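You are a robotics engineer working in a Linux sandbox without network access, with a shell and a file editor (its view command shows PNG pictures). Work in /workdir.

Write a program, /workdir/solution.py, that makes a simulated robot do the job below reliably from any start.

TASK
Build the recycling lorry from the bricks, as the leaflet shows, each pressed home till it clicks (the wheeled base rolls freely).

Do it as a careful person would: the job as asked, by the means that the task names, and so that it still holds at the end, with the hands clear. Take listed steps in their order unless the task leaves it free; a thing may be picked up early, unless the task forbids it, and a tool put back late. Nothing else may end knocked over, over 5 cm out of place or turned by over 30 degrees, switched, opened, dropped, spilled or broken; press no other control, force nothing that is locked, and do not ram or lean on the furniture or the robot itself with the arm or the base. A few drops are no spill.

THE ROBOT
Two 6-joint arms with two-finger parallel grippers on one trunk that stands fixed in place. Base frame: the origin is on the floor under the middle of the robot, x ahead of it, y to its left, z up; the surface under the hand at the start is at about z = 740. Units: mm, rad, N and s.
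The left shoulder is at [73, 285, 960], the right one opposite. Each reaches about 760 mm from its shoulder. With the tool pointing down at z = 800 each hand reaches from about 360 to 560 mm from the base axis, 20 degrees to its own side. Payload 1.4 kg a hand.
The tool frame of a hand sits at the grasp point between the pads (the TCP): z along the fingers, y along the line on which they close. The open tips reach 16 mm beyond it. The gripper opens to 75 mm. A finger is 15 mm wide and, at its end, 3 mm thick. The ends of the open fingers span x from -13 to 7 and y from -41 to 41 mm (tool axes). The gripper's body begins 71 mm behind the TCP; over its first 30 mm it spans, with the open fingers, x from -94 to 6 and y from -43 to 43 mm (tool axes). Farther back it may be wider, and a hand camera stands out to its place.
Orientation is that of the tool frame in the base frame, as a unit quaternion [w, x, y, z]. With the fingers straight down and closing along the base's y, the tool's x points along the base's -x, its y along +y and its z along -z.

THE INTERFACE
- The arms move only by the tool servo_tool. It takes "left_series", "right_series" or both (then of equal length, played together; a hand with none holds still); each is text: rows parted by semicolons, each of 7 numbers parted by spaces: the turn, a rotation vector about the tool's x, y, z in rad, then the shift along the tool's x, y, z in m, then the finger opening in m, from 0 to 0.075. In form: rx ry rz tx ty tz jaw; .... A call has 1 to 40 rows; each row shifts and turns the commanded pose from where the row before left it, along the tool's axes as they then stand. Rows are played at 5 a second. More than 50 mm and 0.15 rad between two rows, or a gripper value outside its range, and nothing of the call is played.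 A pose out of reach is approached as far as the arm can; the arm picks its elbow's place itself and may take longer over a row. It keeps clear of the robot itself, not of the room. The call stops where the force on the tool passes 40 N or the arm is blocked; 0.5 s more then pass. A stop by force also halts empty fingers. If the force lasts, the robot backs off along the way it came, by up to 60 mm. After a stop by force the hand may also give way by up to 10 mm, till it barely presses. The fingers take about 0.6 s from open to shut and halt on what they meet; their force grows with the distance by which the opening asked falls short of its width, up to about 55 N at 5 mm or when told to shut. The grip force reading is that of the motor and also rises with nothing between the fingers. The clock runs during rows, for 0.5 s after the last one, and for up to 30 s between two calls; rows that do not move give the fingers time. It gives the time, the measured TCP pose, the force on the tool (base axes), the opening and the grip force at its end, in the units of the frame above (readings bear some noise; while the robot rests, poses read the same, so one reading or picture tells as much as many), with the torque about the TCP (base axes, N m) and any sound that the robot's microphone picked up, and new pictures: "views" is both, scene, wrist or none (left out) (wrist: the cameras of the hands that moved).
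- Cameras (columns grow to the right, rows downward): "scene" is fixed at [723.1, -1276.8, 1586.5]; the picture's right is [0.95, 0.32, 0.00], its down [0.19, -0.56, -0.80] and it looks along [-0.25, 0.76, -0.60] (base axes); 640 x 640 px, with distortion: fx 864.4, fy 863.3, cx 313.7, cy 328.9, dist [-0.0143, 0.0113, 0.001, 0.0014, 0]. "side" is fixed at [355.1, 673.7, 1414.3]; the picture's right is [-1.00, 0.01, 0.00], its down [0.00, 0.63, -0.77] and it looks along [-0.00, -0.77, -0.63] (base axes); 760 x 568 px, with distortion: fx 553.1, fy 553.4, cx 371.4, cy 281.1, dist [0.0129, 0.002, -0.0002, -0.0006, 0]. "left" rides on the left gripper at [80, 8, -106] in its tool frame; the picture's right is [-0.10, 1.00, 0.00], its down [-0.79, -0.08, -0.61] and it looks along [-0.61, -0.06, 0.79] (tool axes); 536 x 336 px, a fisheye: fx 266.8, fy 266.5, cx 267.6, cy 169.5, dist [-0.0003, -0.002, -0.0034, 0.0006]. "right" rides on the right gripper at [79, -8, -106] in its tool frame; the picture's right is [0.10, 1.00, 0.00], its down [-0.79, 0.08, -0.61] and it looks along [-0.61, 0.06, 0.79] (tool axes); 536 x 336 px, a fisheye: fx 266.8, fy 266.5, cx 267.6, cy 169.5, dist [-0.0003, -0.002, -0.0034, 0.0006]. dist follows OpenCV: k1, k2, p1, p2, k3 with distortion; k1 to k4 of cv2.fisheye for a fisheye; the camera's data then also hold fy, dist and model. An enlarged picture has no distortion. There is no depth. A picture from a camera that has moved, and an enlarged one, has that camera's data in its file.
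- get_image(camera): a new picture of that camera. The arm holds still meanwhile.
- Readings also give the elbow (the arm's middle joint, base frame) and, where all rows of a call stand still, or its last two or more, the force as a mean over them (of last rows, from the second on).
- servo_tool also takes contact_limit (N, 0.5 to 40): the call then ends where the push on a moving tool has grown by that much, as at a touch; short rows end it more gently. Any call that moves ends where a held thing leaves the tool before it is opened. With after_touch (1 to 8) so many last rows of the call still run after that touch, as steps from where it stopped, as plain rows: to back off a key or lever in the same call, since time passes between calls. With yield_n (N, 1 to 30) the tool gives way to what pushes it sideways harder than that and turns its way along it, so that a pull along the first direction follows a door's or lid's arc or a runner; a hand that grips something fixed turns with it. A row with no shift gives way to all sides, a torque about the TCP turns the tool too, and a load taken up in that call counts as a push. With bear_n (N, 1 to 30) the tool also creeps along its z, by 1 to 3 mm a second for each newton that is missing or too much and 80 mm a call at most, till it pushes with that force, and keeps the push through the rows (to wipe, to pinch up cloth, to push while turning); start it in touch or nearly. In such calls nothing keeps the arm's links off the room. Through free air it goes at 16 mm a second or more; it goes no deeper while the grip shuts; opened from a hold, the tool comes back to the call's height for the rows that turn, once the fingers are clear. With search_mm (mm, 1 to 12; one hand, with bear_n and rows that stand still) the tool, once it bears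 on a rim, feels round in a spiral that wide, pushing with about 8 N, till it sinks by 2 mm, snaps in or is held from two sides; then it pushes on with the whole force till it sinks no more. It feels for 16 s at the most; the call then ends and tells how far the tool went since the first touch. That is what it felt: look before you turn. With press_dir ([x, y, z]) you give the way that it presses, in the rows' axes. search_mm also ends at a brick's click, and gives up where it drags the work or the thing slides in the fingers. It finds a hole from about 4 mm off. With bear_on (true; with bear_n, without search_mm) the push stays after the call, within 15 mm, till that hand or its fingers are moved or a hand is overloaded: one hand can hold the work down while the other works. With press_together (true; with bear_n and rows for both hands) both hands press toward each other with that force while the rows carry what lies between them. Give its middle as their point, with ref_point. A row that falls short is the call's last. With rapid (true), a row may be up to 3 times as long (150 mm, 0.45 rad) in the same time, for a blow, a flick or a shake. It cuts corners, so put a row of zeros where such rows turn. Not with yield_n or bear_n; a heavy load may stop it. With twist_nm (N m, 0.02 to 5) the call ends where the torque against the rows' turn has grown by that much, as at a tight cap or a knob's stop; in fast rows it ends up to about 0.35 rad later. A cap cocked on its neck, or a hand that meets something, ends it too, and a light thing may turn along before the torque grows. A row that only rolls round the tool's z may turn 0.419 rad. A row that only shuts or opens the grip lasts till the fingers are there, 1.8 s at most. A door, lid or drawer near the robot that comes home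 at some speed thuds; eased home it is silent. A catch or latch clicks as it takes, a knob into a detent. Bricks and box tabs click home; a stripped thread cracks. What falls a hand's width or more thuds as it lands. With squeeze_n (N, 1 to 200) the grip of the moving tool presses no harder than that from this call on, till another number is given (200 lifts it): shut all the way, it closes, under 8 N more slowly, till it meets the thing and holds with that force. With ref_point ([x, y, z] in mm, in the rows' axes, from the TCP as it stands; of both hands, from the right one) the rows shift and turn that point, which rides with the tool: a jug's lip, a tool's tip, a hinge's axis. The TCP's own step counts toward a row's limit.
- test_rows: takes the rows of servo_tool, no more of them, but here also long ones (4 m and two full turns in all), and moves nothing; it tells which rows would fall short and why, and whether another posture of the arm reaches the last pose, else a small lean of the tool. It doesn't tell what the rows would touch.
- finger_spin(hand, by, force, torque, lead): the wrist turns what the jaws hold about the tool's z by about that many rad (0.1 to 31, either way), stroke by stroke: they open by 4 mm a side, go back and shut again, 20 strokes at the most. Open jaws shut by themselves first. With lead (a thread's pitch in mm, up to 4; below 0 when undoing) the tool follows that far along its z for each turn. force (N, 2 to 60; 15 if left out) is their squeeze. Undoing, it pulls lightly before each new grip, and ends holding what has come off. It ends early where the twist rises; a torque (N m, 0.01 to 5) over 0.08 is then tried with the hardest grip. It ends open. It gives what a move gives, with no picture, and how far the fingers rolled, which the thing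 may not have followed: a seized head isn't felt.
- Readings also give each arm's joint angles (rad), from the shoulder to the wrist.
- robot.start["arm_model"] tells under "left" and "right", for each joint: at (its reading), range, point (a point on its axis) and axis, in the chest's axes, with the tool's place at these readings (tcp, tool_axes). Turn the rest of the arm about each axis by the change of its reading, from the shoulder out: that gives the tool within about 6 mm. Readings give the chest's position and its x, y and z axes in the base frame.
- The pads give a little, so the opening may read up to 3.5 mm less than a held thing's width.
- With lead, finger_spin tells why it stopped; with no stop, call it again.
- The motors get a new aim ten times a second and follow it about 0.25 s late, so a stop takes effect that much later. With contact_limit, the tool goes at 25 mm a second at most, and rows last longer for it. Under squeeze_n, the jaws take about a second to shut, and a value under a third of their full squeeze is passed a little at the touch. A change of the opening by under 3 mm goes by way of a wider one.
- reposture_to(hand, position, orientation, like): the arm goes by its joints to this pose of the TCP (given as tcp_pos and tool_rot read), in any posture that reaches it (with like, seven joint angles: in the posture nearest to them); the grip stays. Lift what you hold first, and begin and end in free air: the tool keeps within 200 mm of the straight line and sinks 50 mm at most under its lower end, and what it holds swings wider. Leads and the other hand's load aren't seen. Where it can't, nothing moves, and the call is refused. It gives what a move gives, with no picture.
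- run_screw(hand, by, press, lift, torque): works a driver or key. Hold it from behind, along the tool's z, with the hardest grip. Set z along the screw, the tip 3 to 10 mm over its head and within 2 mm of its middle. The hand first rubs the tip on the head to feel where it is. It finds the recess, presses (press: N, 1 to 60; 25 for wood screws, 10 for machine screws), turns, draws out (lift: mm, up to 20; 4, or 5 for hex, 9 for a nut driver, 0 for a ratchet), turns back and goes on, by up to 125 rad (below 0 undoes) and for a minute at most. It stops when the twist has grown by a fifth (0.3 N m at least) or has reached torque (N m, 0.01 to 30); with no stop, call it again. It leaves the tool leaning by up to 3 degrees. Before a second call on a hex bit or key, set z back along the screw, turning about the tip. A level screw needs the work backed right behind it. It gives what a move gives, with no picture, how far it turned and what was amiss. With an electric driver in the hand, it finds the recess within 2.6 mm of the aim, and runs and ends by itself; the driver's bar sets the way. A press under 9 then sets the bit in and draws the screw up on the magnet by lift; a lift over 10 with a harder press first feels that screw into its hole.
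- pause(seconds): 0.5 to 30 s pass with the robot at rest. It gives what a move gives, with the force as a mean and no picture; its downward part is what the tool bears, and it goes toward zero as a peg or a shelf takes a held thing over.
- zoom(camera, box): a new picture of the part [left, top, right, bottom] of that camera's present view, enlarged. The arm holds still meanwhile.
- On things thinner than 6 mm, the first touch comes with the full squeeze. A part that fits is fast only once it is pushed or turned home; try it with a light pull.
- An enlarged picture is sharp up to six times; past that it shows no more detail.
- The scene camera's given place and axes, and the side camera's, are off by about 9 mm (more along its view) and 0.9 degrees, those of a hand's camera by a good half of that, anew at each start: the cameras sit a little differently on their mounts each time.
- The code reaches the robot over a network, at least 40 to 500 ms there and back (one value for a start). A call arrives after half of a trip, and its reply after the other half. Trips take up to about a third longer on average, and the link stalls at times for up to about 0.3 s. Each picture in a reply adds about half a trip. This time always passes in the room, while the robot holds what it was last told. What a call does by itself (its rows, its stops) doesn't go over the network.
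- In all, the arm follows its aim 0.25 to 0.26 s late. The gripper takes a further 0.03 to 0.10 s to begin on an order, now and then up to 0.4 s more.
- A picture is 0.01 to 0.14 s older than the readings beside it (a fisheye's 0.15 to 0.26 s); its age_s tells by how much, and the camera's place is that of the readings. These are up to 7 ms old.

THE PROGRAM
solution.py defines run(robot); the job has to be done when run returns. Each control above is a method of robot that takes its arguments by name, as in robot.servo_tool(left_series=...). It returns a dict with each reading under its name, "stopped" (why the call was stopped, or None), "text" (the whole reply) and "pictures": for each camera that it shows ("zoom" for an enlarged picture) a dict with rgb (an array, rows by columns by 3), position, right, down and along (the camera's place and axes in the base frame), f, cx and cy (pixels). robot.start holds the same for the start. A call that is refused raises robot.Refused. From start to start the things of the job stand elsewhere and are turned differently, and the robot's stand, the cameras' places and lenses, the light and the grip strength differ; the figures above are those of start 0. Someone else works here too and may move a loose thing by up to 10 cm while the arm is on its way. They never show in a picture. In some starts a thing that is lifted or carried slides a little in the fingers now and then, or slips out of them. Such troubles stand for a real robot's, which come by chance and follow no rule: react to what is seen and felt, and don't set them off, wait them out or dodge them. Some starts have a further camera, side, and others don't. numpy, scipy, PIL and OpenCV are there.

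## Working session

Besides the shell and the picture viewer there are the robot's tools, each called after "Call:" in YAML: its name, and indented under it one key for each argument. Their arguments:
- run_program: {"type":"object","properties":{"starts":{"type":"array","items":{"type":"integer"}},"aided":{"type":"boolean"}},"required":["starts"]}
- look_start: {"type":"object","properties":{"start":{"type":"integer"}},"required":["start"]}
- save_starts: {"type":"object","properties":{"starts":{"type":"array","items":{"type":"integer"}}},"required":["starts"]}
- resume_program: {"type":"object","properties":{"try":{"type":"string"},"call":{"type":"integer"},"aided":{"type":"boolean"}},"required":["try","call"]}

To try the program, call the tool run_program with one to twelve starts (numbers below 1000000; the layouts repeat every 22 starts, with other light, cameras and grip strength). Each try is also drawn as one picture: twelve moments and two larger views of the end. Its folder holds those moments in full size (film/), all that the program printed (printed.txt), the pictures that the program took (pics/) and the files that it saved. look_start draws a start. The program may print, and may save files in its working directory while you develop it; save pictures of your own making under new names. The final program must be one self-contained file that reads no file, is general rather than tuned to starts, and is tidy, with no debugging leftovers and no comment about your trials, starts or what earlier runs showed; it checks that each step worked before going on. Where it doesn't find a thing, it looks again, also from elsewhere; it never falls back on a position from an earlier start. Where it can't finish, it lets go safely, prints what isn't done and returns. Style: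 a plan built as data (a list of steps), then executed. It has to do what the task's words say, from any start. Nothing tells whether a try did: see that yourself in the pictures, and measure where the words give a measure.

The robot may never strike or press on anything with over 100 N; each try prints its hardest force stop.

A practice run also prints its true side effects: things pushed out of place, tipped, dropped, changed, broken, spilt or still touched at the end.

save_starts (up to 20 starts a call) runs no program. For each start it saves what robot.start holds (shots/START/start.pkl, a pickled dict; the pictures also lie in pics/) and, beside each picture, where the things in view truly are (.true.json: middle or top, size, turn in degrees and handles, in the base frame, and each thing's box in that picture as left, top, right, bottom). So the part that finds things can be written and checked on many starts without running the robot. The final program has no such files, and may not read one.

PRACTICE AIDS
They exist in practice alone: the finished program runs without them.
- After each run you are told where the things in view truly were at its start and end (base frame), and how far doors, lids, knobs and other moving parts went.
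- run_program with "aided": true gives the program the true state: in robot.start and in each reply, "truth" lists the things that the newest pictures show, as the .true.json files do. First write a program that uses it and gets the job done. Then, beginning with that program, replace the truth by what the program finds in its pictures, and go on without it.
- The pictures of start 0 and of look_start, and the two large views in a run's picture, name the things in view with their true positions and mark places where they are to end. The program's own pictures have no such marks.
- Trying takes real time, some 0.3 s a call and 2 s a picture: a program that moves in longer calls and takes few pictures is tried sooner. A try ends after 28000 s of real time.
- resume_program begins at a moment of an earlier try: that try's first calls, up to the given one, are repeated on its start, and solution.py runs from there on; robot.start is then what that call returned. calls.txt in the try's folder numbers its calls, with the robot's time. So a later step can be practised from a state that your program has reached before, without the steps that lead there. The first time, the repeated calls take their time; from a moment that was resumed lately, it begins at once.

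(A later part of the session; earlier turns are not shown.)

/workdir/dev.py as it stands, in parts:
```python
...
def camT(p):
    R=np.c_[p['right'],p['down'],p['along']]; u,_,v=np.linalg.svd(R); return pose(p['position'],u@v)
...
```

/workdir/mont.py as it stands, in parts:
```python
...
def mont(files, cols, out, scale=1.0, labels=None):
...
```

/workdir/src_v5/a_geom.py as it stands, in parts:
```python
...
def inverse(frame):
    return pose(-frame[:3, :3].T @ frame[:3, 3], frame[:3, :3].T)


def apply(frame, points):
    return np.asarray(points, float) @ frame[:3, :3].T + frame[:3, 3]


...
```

```bash
cd /workdir; awk '/===== orange slope/{f=1} f' runs/030_start137/log.txt | grep -E "===|direct|shift|put|held|unreach" | sed 's/  */ /g; s/\[ /[/g; s/ \]/]/g' | cut -c1-130 | head -22; echo; awk '/===== blue brick/{f=1} f' runs/030_start144/log.txt | grep -vE "slots|trim|look from|cmp" | sed 's/  */ /g; s/\[ /[/g; s/ \]/]/g' | cut -c1-150 | head -40; grep -E "mat " runs/030_start144/log.txt | tail -1; echo; grep -E "black" runs/030_start152/log.txt | sed 's/  */ /g; s/\[ /[/g; s/ \]/]/g' | cut -c1-170 | awk 'NR<14 || NR%12==0' | head -30
```

```text
[136] ===== orange slope -80.0 51.2 [385.1 28.5 749.] yaw 103.9 up [-0.1 0.1] cpu 139 wall 2297
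[136] direct inf
[136] shift with left 0.0 0.4 width 48.0 64.0 tool z [-0.21 0. -0.98]
[140] held 0.56 [-0.39 0.1 0.21] [0.1 0.2 0.] opening 46.6
[140] put 0.0 [363.5 84. 749.] yaw 150.0 up [0. 0.]
[140] direct inf
[140] shift with left 0.0 0.4 width 48.0 64.0 tool z [-0.21 0. -0.98]
[144] held 0.57 [-0.19 0.07 -0.78] [0.2 -1.5 0.2] opening 46.6
[144] put 0.0 [363.5 84. 749.] yaw 150.0 up [0. 0.]
[144] direct inf
[144] shift with left 0.0 0.1 width 48.0 64.0 tool z [-0.21 0. -0.98]
[149] held 0.61 [-0.22 0.14 -0.79] [0.3 -1.9 0.3] opening 46.8
[149] put 0.0 [363.5 84. 749.] yaw 150.0 up [0. 0.]
[149] direct inf
[149] shift with left 0.0 0.0 width 48.0 64.0 tool z [-0.21 0. -0.98]
[154] held 0.63 [0.05 0. 0.04] [0.1 0.1 0.2] opening 46.6
[154] put 0.0 [363.5 84. 749.] yaw 150.0 up [0. 0.]
[154] direct inf
[154] shift with left 0.0 0.3 width 48.0 64.0 tool z [-0.21 0. -0.98]
[158] held 0.55 [-0.22 0. -0.52] [0.1 -1.2 -0.3] opening 46.8
[158] put 0.0 [363.5 84. 749.] yaw 150.0 up [0. 0.]
[158] direct inf

[46] ===== blue brick -48.0 32.0 [588.5 55.3 745.4] yaw 0.6 up [22.4 0.3] cpu 79 wall 1039
[46] direct inf
[46] shift with left 1.7 2.3 width 48.0 64.0 tool z [0.85 -0. -0.53]
[47] sight 14 0.0 [-13.5 7.87 9.24] [-1. 9.5 -4.]
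[48] sight 30 0.0 [-15.61 6.83 10.71] [-1.4 6.8 -5.5]
[48] TROUBLE the blue brick is not where it was
[48] study 0.79 brick blue 0.92 86 1.0 True [665.1 53.6 758.2] yaw -177.7 up [0.4 -0.2] [0.18 0.71]
[48] study 1.04 brick purple 0.87 174 1.0 True [460.7 -20.2 748.5] yaw -179.4 up [0.1 -0.2] [6.31 0.58]
[48] study 1.01 brick black 0.83 158 1.0 True [504.1 -5.4 749.5] yaw -0.5 up [-0. -0.1] [5.8 1.12]
[48] study 0.97 brick red 0.7 112 1.0 True [484.8 -149.4 782.1] yaw 92.4 up [0.4 0.8] [0.16 44.37]
[48] study 0.97 brick yellow 0.77 133 1.0 True [486.3 -180.9 782.2] yaw 92.6 up [0.3 0.3] [0.56 19.95]
[48] study 0.9 brick green 0.76 136 1.0 True [483.7 -117.4 781.5] yaw 92.5 up [0.1 1.] [1.66 1.39]
[48] study 0.77 plate white 0.65 95 1.0 False [482.2 -85.1 774.8] yaw 92.8 up [-0.1 -0.2] [10.44 7.63]
[48] study 0.76 plate white 0.65 95 1.0 False [482.3 -85.1 774.5] yaw 92.8 up [-0.1 -0.3] [10. 7.36]
[48] study 0.75 plate white 0.64 88 1.0 False [488.9 -244. 775.8] yaw 92.7 up [-0.1 -0.1] [11.51 1.71]
[48] study 0.72 plate white 0.89 149 1.0 True [544. 123.4 748.9] yaw 14.3 up [-0. 0.1] [1.3 0.22]
[48] study 0.71 plate white 0.64 88 1.0 False [488.7 -243.5 775.8] yaw 92.7 up [-0.1 -0.1] [11.43 1.69]
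[48] study 0.99 brick purple 0.86 167 1.0 True [460.6 -22.7 750.8] yaw -179.7 up [0.1 0.4] [1.14 1.11]
[48] study 0.99 brick black 0.86 165 1.0 True [505. -8.6 750.5] yaw -0.8 up [-0.1 0.3] [3.15 0.86]
[48] study 0.94 slope orange 0.77 109 1.0 True [396.9 -209. 752.4] yaw -107.7 up [-0.2 -0.2] [1.81 8.39]
[48] study 0.82 tile grey 0.69 55 1.0 False [354.1 -87.6 774.9] yaw 61.3 up [-3.9 -2.4] [0.32 5.16]
[48] study 0.8 tile grey 0.72 60 1.0 True [551.6 116.4 743.] yaw 15.8 up [-2.4 -4.] [2.36 16.26]
[48] study 0.79 brick blue 0.82 156 1.0 True [380.9 72.2 750.9] yaw 172.4 up [0.2 -0.2] [1.94 0.42]
[48] study 0.78 brick yellow 0.84 155 1.0 True [271.8 -73.5 747.2] yaw -134.4 up [-10.6 0.] [0.3 0.88]
[48] study 0.7 plate white 0.86 158 1.0 True [545.4 120.1 751.4] yaw 14.1 up [-0.3 0.1] [0.27 0.05]
[48] study 0.67 tile grey 0.69 55 1.0 True [354.1 -85.9 776.5] yaw 61.4 up [-4.2 -2.7] [0.21 5.19]
[48] study 1.08 brick purple 0.88 161 1.0 True [460.3 -20.4 748.7] yaw -179.8 up [0.2 0.] [9.84 0.58]
[48] study 0.98 brick red 0.69 114 1.0 True [483.7 -150.1 783.1] yaw -87.9 up [0.4 1.3] [0.21 1.93]
[48] study 0.95 brick black 0.88 157 1.0 True [504.3 -6.1 749.1] yaw 179.2 up [-0.1 0.] [7.21 1.4]
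[48] study 0.93 brick yellow 0.76 133 1.0 True [485.3 -181.7 782.8] yaw -87.7 up [0.3 0.3] [0.29 18.15]
[48] study 0.93 brick green 0.8 150 1.0 True [482.7 -117.7 782.5] yaw -87.8 up [0.1 0.9] [2.14 2.11]
[48] study 0.85 plate white 0.65 92 1.0 False [488. -245.6 776.5] yaw 92.5 up [-0.3 0.1] [10.64 1.54]
[48] study 0.85 plate white 0.64 90 1.0 False [488.3 -246. 776.] yaw 92.5 up [-0.3 0.2] [11.38 1.57]
[48] study 0.83 plate white 0.79 126 1.0 False [460.4 -20. 761.] yaw 0.3 up [-0.2 -0.1] [11.29 21.89]
[48] study 0.8 plate white 0.64 92 1.0 False [482.5 -86. 773.9] yaw 92.6 up [-0.6 -0.1] [10.3 8.02]
[48] study 0.77 brick blue 0.88 151 1.0 True [665.8 54.6 738.7] yaw -177.8 up [-0.3 0.3] [0.27 0.5]
[48] study 0.77 plate white 0.65 95 1.0 False [482.4 -85.8 774.1] yaw 92.5 up [-0.6 -0.1] [8.41 7.5]
[48] study 0.75 plate white 0.86 150 1.0 True [545.2 122.5 748.4] yaw 14.0 up [-0.1 0.1] [1.37 0.52]
[48] study 0.56 brick white 0.63 45 1.0 False [305.1 153.2 766.8] yaw -177.8 up [-55. -0.2] [0.19]
[48] study 0.56 tile grey 0.62 45 1.0 False [308. 165.3 714.9] yaw 2.1 up [5.3 -3.7] [1.87 10.86]
[0]   lacking [] unseen 0.03 mat [ 447.5 -148.5    0.   130.   394.   749. ]

[0] lacking [('orange', 'bar'), ('red', 'brick'), ('dark grey', 'base'), ('white', 'brick'), ('light blue', 'brick'), ('white', 'plate'), ('green', 'brick'), ('black', 'b
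[0] lacking [('white', 'brick'), ('light blue', 'brick'), ('black', 'brick'), ('blue', 'brick'), ('yellow', 'brick')] unseen 0.58 mat [499.49 -104.74 -0.01 132.54 393.63 
[0] lacking [('white', 'brick'), ('light blue', 'brick'), ('black', 'brick'), ('blue', 'brick'), ('yellow', 'brick')] unseen 0.41 mat [501.5 -106.5 0. 132. 392. 749.]
[0] lacking [('white', 'brick'), ('light blue', 'brick'), ('black', 'brick')] unseen 0.3 mat [502.33 -105.14 -0.01 132.92 394.16 749.]
[0] lacking [('white', 'brick'), ('light blue', 'brick'), ('black', 'brick')] unseen 0.21 mat [502.77 -107.12 -0.01 132.46 396. 749.]
[0] lacking [('white', 'brick'), ('black', 'brick')] unseen 0.16 mat [503.1 -108.51 -0.01 132.55 394.82 749.]
[0] lacking [('white', 'brick'), ('black', 'brick')] unseen 0.13 mat [503.11 -108.3 -0.01 132.59 394.58 749.]
[0] lacking [('black', 'brick')] unseen 0.04 mat [499.07 -102.84 -0.01 132.58 395.57 749.]
[0] lacking [('black', 'brick')] unseen 0.03 mat [497.5 -100.5 0. 132. 394. 749.]
[0] lacking [('black', 'brick')] unseen 0.01 mat [499.5 -102.5 0. 134. 392. 749.]
[0] lacking [('black', 'brick')] unseen 0.0 mat [498.49 -101.14 -0.01 133.28 394.12 749.]
[0] lacking [('black', 'brick')] unseen 0.0 mat [498.6 -101.15 -0.01 133.19 394.12 749.]
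[0] lacking [('black', 'brick')] unseen 0.0 mat [498.61 -101.15 -0.01 133.19 394.12 749.]
[0] lacking [('black', 'brick')] unseen 0.0 mat [495.66 -100.5 0.01 133.31 395.03 749.]
[0] lacking [('black', 'brick')] unseen 0.7 mat [496.71 -102.5 0.01 133.46 392.75 749.]
[0] lacking [('black', 'brick')] unseen 0.01 mat [496.79 -102.5 0.01 133.57 392.76 749.]
[0] lacking [('black', 'brick')] unseen 0.0 mat [496.16 -102.5 0.01 132.96 392.76 749.]
[0] lacking [('black', 'brick')] unseen 0.48 mat [496.08 -102.48 0.01 132.87 392.77 749.]
[0] lacking [('black', 'brick')] unseen 0.0 mat [495.8 -102.48 0.01 133.38 393.03 749.]
[0] lacking [('black', 'brick')] unseen 0.0 mat [495.41 -100.53 0.01 132.28 394.69 749.]
```

```bash
cd /workdir; cat src/f_spot.py src/g_identify.py
```

```text
# ------------------------------------------------------------------ spotting things in a whole picture

TABLE, BOARD = 740.0, 749.0  # the heights of the two surfaces
AREA = np.array([[120, -820], [760, 520]])  # the part of the room in which things are sought


class Overview:
    """A hand camera's whole picture, to be redrawn from above."""

    def __init__(self, arm):
        self.arm, self.angles, self.strain = arm, arm.angles, arm.strain
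        self.rgb = arm.link.call('get_image', camera=arm.side)['pictures'][arm.side]['rgb']

    def from_above(self, low, high, level, scale=4):
        """The picture on a level between two corners (rows run along y), and where it is valid.

        It has so many pixels to 4 mm."""
        cells, camera = (np.subtract(high, low) // 4).astype(int), self.arm.camera_of(self)
        xs, ys = np.meshgrid(*(low[k] + 1.5 + 4 * np.arange(cells[k]) for k in (0, 1)))
        points = np.dstack([xs, ys, np.full(xs.shape, level)])
        seen = apply(inverse(camera), points)
        valid = (self.arm.sees(seen) > 0) & (unit(camera[:3, 3] - points)[..., 2] > 0.5)
        pixels = cv2.resize(self.arm.pixel(seen).astype(np.float32), tuple(cells * scale))
        valid = cv2.resize(valid.astype(np.float32), tuple(cells * scale)) > 0.5
        return cv2.remap(self.rgb, pixels, None, cv2.INTER_CUBIC), valid

    def hints(self, middle, radius, ground):
        """Places that look like a part or like the base on that ground: strength, kind, place and yaw."""
        level = ground + 13
        eye = self.arm.camera_of(self)[:3, 3]
        low, high = np.clip([middle[:2] - radius, middle[:2] + radius], *AREA).round()
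        if (high - low).min() < 80:
            return []
        rgb, valid = self.from_above(low, high, level)
        field = edge_field(rgb, 1.0, valid)
        field = field[..., :2] / (field[..., 2:] + 40) * valid[..., None]
        offsets = np.mgrid[-7:8, -7:8][::-1]
        spokes = offsets[0] + 1j * offsets[1]
        ring = np.exp(-0.5 * (abs(spokes) - 4.0) ** 2 / 1.2) * np.exp(2j * np.angle(spokes))
        ring /= abs(ring).sum()
        studs = cv2.filter2D(field[..., 0], -1, ring.real) + cv2.filter2D(field[..., 1], -1, ring.imag)
        studs = cv2.dilate(studs, np.ones((3, 3)))
        maps = np.dstack([cv2.GaussianBlur(field, (0, 0), 0.8), studs, length(field)])[::2, ::2]
        deck = (eye[2] - level) / (eye[2] - BOARD - BASE_DECK - STUD_HEIGHT)
        found = []
        for kind, scores, yaws in match_outlines(np.ascontiguousarray(maps), deck):
            peaks = (scores == cv2.dilate(scores, np.ones((17, 17)))) & (scores > 0.2)
            for row, column in np.argwhere(peaks):
                place = np.r_[low + [2 * column, 2 * row], level]
                if kind == 'base':
                    place = eye + (place - eye) / deck
                found.append((scores[row, column], kind, place, yaws[row, column]))
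        return sorted(found, key=lambda hint: -hint[0])


def match_outlines(maps, deck):
    """For small parts and for the base: the best match at each cell (2 mm) and its yaw."""
    height, width = maps.shape[:2]
    best = {kind: np.zeros((2, height, width), np.float32) for kind in ('part', 'base')}

    def at(image, dx, dy):
        return np.roll(image, (-round(dy / 2), -round(dx / 2)), axis=(0, 1))

    for yaw in np.arange(30) * np.pi / 30:
        cosine, sine = np.cos(yaw), np.sin(yaw)
        spin = np.array([[cosine, sine], [-sine, cosine]])
        size = np.ceil(abs(spin) @ [width, height]).astype(int)
        warp = np.c_[spin, size / 2 - spin @ [width / 2, height / 2]]
        turned = cv2.warpAffine(maps, warp, tuple(size))
        across = turned[..., 0] * np.float32(np.cos(2 * yaw)) + turned[..., 1] * np.float32(np.sin(2 * yaw))
        long = np.sqrt(np.maximum(cv2.blur(across, (1, 21)), 0))
        studs = turned[..., 2]
        row = studs + at(studs, 0, PITCH) + at(studs, 0, -PITCH)
        scores = []
        for half, pattern in ((16, (at(row, 8, 0) + at(row, -8, 0)) / 6), (8.6, row / 4)):
            short = np.sqrt(np.maximum(cv2.blur(-across, (int(half) - 1, 1)), 0))
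            sides = (at(long, half, 0) + at(long, -half, 0)) * (at(short, 0, 24) + at(short, 0, -24))
            scores.append(sides / 4 + pattern)
            if half == 16:
                plain = np.clip(1 - cv2.blur(turned[..., 3], (9, 17)) / 0.12, 0, 1)
                scores[-1] += 0.7 * plain * sides / 4
        row = studs + at(studs, 0, PITCH * deck) + at(studs, 0, -PITCH * deck)
        lattice = sum(at(row, (k - 5.5) * PITCH * deck, 0) for k in range(12)) / 36
        for kind, score in (('part', np.maximum(*scores)), ('base', lattice)):
            score = cv2.warpAffine(score, warp, (width, height), flags=cv2.INTER_LINEAR | cv2.WARP_INVERSE_MAP)
            better = score > best[kind][0]
            best[kind][0][better], best[kind][1][better] = score[better], yaw
    return [(kind, *found) for kind, found in best.items()]


# ------------------------------------------------------------------ telling what a thing is

HALF_TURN = flat(0, 0, 0, np.pi)
UPRIGHT, ON_SIDE = [np.zeros(3)], [Y * np.pi / 2, -Y * np.pi / 2]
STANCES = {'brick': UPRIGHT, 'plate': UPRIGHT, 'tile': UPRIGHT, 'base': UPRIGHT,
           'slope': [np.zeros(3), Z * np.pi], 'bar': UPRIGHT + ON_SIDE}
ANY_WAY = STANCES['slope'] + ON_SIDE + [X * np.pi / 2, -X * np.pi / 2, Y * np.pi]
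FALLEN = {'base': UPRIGHT, 'tile': UPRIGHT + ON_SIDE}  # those that are not sought any way up
COLOURS = {'green': (18, 110, 48), 'red': (178, 24, 14), 'yellow': (205, 142, 12),
           'blue': (12, 62, 135), 'light blue': (105, 152, 188), 'white': (215, 208, 195),
           'black': (10, 9, 9), 'purple': (90, 42, 125), 'brown': (95, 54, 22),
           'orange': (228, 110, 24), 'grey': (158, 154, 154), 'dark grey': (75, 73, 73)}
NAMES = list(COLOURS)
PALETTES = {'brick': NAMES[:9], 'plate': ['white'], 'tile': ['grey'], 'slope': ['orange'],
            'bar': ['orange'], 'base': ['dark grey']}
SPARE_COLOURS = ('purple', 'brown')


def evidence(view, body, frame):
    """How much more of a body's outline the picture bears out than chance would."""
    return float((view.support(body, frame)[1] - 0.33).sum())


def shapes_for(view, place):
    """The shapes that the colour at a hint allows."""
    pixel = view.project(apply(inverse(view.arm.camera_of(view)), place))
    patch = cv2.getRectSubPix(view.rgb, (61, 61), tuple(np.clip(pixel, 0, view.size).tolist()))
    red, green, blue = patch.reshape(-1, 3).T + 4.0
    shapes = ['brick']
    if np.mean((blue < 0.6 * red) & (green > 0.25 * red) & (green < 0.75 * red) & (red > 60)) > 0.2:
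        shapes += ['slope', 'bar']
    if np.mean((patch.min(axis=2) > 0.65 * patch.max(axis=2)).ravel() & (green > 45)) > 0.4:
        shapes += ['tile', 'plate']
    return shapes


def identify(view, place, yaw, stances, ground):
    """The evidence, score, shape and pose (camera frame) of the best explanation for a hint."""
    camera = view.arm.camera_of(view)
    eye, fits = camera[:3, 3], []
    for shape, stance in ((shape, stance) for shape in stances for stance in stances[shape]):
        body, size, guesses = SHAPES[shape], np.array(SIZES[shape]), []
        height = abs(turn(stance)[2]) @ size
        top = eye + (place - eye) * (ground - 2 + height - eye[2]) / (place[2] - eye[2])
        for heading in [yaw] if shape == 'base' else [yaw, yaw + np.pi / 2]:
            for spin, tilt in ((0, 0 * X), (1, 0 * X), (-1, 0 * X), (0, X), (0, -X), (0, Y), (0, -Y)):
                wobble = np.arctan2(8 if tilt.any() else 4, size.max() / 2 + 4)
                axes = turn(Z * (heading + spin * wobble)) @ turn(tilt * wobble) @ turn(stance)
                guess = inverse(camera) @ pose(top - Z * height / 2, axes) @ pose(-Z * size[2] / 2)
                guesses += view.slide(body, guess, 15, 2)
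        guesses.sort(key=lambda guess: -guess[0])
        for _, frame in guesses[:4 if len(stances[shape]) == 1 else 2]:
            frame, score = view.fit(body, frame, 2.5)
            if 0.45 < score < 0.75:
                frame, score = view.fit(body, frame, 1.5)
            fits.append((evidence(view, body, frame), score, shape, frame))
            if score > 0.78:
                break
    return max(fits, key=lambda fit: fit[0], default=(0.0, 0.0, None, None))


def unlikeness(seen, shaded=False):
    """How badly each colour, lit more or less brightly and with some gloss, explains a seen one."""
    light, spread, gloss, grain = (0.55, 0.3, 14, 0.07) if shaded else (1.0, 0.18, 25, 0.045)
    noise, costs = 5 + grain * seen.max(), []
    for reference in light * np.array(list(COLOURS.values())):
        slopes = np.r_[np.c_[reference, np.ones(3)] / noise, np.diag([1 / spread, 1 / gloss])]
        misses = np.r_[(seen - reference) / noise, 0, 0 if shaded else 0.3]
        misses -= slopes @ np.linalg.lstsq(slopes, misses, rcond=None)[0]
        costs.append(misses @ misses)
    return np.array(costs)


def face_points(shape, axis, sign):
    """Points spread over the inner part of one of a part's faces."""
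    shares = np.insert(list(itertools.product(np.linspace(-0.33, 0.33, 7), repeat=2)),
                       axis, 0.5 * np.sign(sign), axis=1)
    return (shares + Z / 2) * SIZES[shape]


def colour_costs(view, shape, frame):
    """The unlikeness of each colour on a part's upward face and, if one shows well, on a side."""
    up, eye = (view.arm.camera_of(view) @ frame)[2, :3], unit(inverse(frame)[:3, 3])
    top = abs(up).argmax()
    side = (abs(eye) * (np.arange(3) != top)).argmax()
    faces = [(top, up[top])] + [(side, eye[side])] * int(abs(eye[side]) > 0.3)
    seen = [(view.colour(apply(frame, face_points(shape, *face))), face[0] == side) for face in faces]
    return np.reshape([unlikeness(*face) for face in seen if face[0] is not None], (-1, len(NAMES)))


def livery(view, base, frame):
    """How well the colours on top of the lorry bear out its pose, on the scale of evidence()."""
    merit = 0.0
    for part in base.tops():
        points = apply(part.seat, face_points(part.shape, 2, 1))
        points = points[~base.body.hides(points, inverse(frame)[:3, 3])]
        seen = view.colour(apply(frame, points), 20)
        if seen is not None:
            merit += 25 * (2.5 - np.log1p(unlikeness(seen)[NAMES.index(part.colour)]))
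    return merit


def best_slot(view, base, frame, margin=0.0):
    """Studs repeat, so a fit of the base may be some studs out: tries the places beside it."""
    shifts = (0 * X, X, -X, Y, -Y) + (2 * X, -2 * X) * bool(base.load)
    for _ in range(4):
        fits = [view.fit(base.body, frame @ pose(shift * PITCH), 1.0)[0] for shift in shifts]
        weights = np.array([evidence(view, base.body, fit) + livery(view, base, fit) for fit in fits])
        if margin: note('    slots', (weights - weights[0]).round(), round(weights[0]))  #DBG
        weights[0] += margin
        frame = fits[weights.argmax()]
        if weights.argmax() == 0:
            break
    return frame, view.score(base.body, frame)
```

```bash
cd /workdir; grep -E "study" runs/030_start152/log.txt | awk '{print $4,$5,$9}' | sort | uniq -c | sort -rn | head -20; python - <<'E'
from dev import *
import glob
ims=[]
best=[]
for f in sorted(glob.glob('runs/030_start152/pics/*_zoom.json')):
    d=json.load(open(f)); T=camT(d); p=apply(inverse(T),np.array([368,72,761.]))
    px=np.array([d['cx'],d['cy']])+d['f']*p[:2]/p[2]
    if p[2]>0 and abs(px-268).max()<110: best.append(f)
print(len(best),best[:8])
mont([f[:-5]+'.png' for f in best[:6]],3,'v/b.png',.8)
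a=cv2.imread('runs/030_start144/film/11_3675s.png') if glob.glob('runs/030_start144/film/11_3675s.png') else cv2.imread(sorted(glob.glob('runs/030_start144/film/*'))[-1])
b=cv2.imread('v/b.png'); a=cv2.resize(a,None,fx=b.shape[0]/a.shape[0],fy=b.shape[0]/a.shape[0]); cv2.imwrite('v/a.png',np.hstack([b,a]))
E
```

```text
     27 tile grey True
     23 tile grey False
     12 brick yellow True
     12 brick green True
     12 brick brown True
     12 brick blue True
      9 brick red True
      7 plate white True
      7 bar orange True
      6 brick purple True
      6 brick light 1.0
      6 base dark 1.0
      4 brick white True
      3 slope orange True
      2 brick brown False
      2 base dark 0.5
      1 slope orange False
      1 brick yellow False
      1 brick purple False
      1 brick blue False
7 ['runs/030_start152/pics/032_zoom.json', 'runs/030_start152/pics/051_zoom.json', 'runs/030_start152/pics/134_zoom.json', 'runs/030_start152/pics/272_zoom.json', 'runs/030_start152/pics/377_zoom.json', 'runs/030_start152/pics/492_zoom.json', 'runs/030_start152/pics/583_zoom.json']
```

View /workdir/v/a.png

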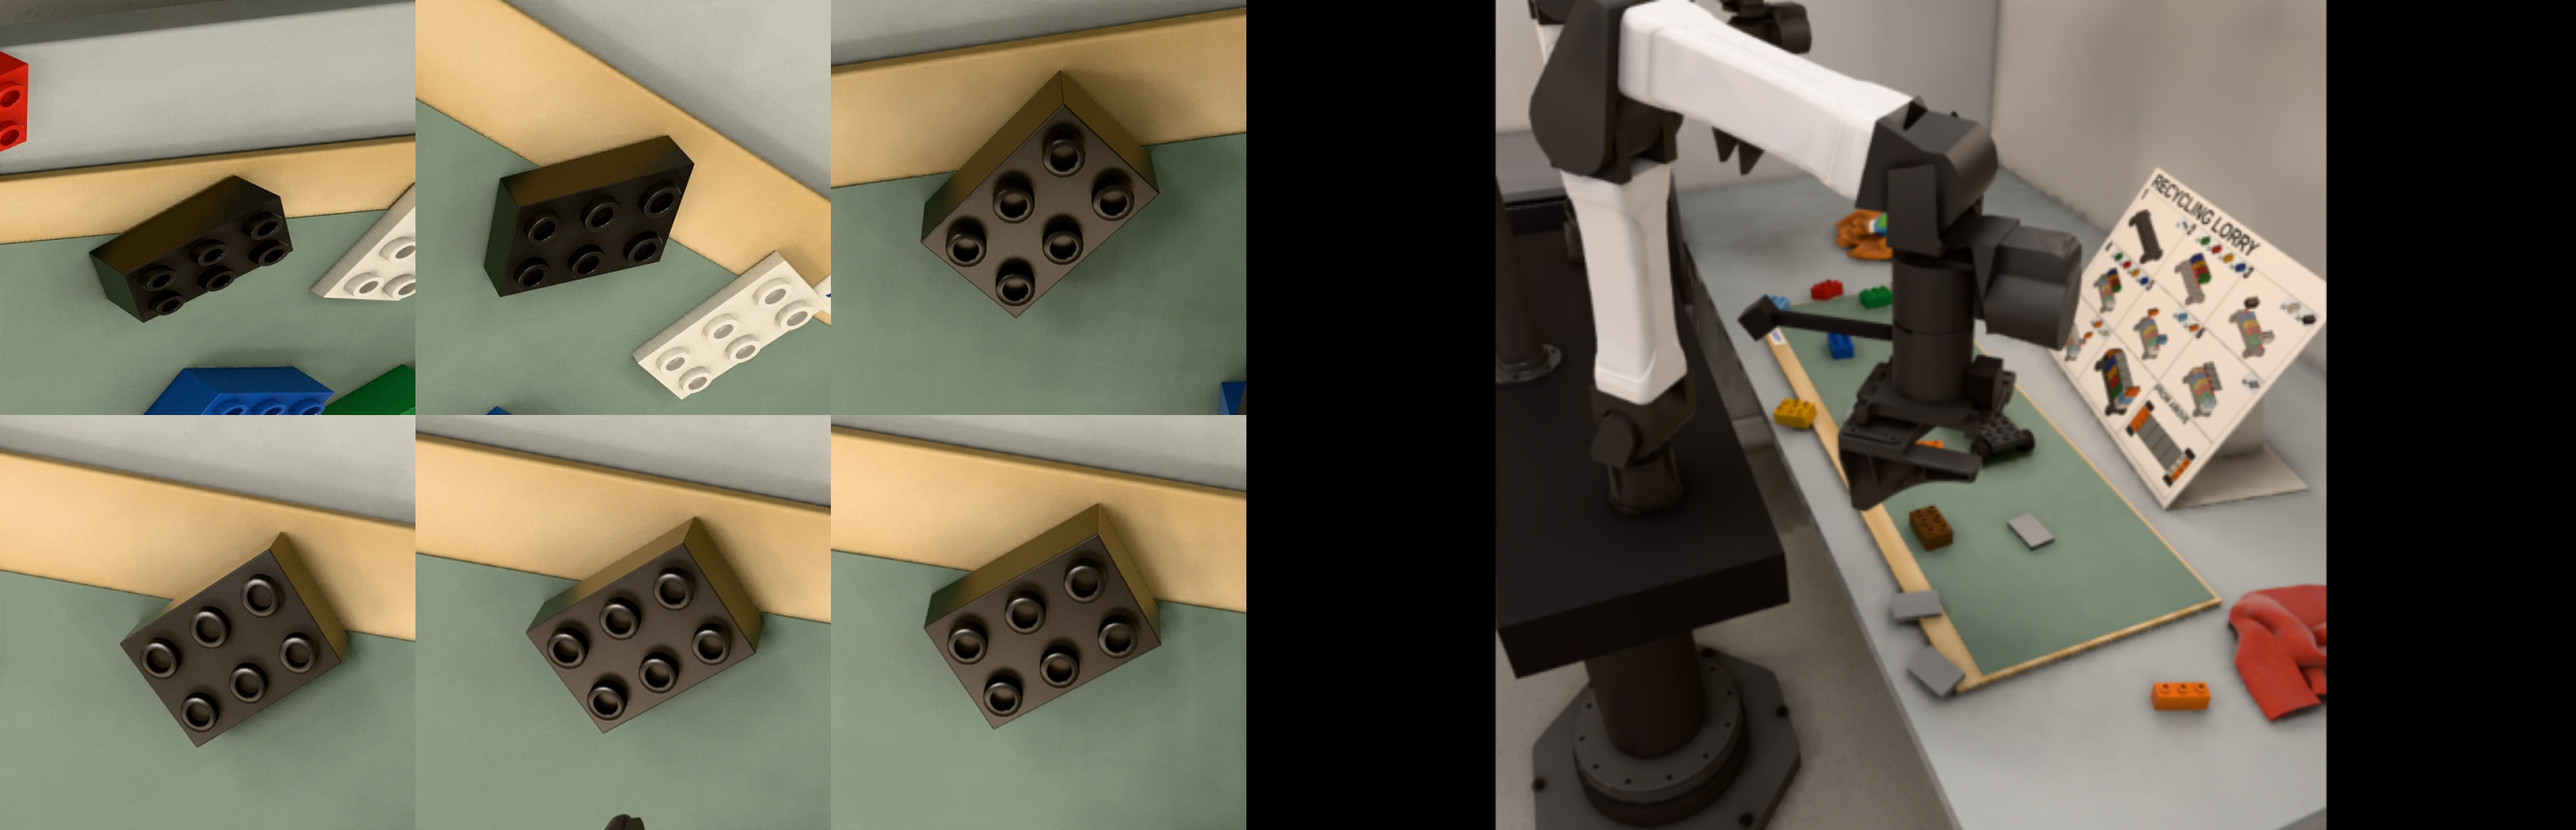

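```bash
cd /workdir; wc -l src/*
```

```text
    97 src/a_geom.py
   118 src/b_shapes.py
   203 src/c_view.py
    69 src/d_chain.py
   282 src/e_arm.py
    90 src/f_spot.py
   116 src/g_identify.py
   250 src/h_world.py
   179 src/i_plan.py
   192 src/j_survey.py
   211 src/k_handle.py
   177 src/l_seat.py
   224 src/m_build.py
    38 src/z_main.py
  2246 total
```

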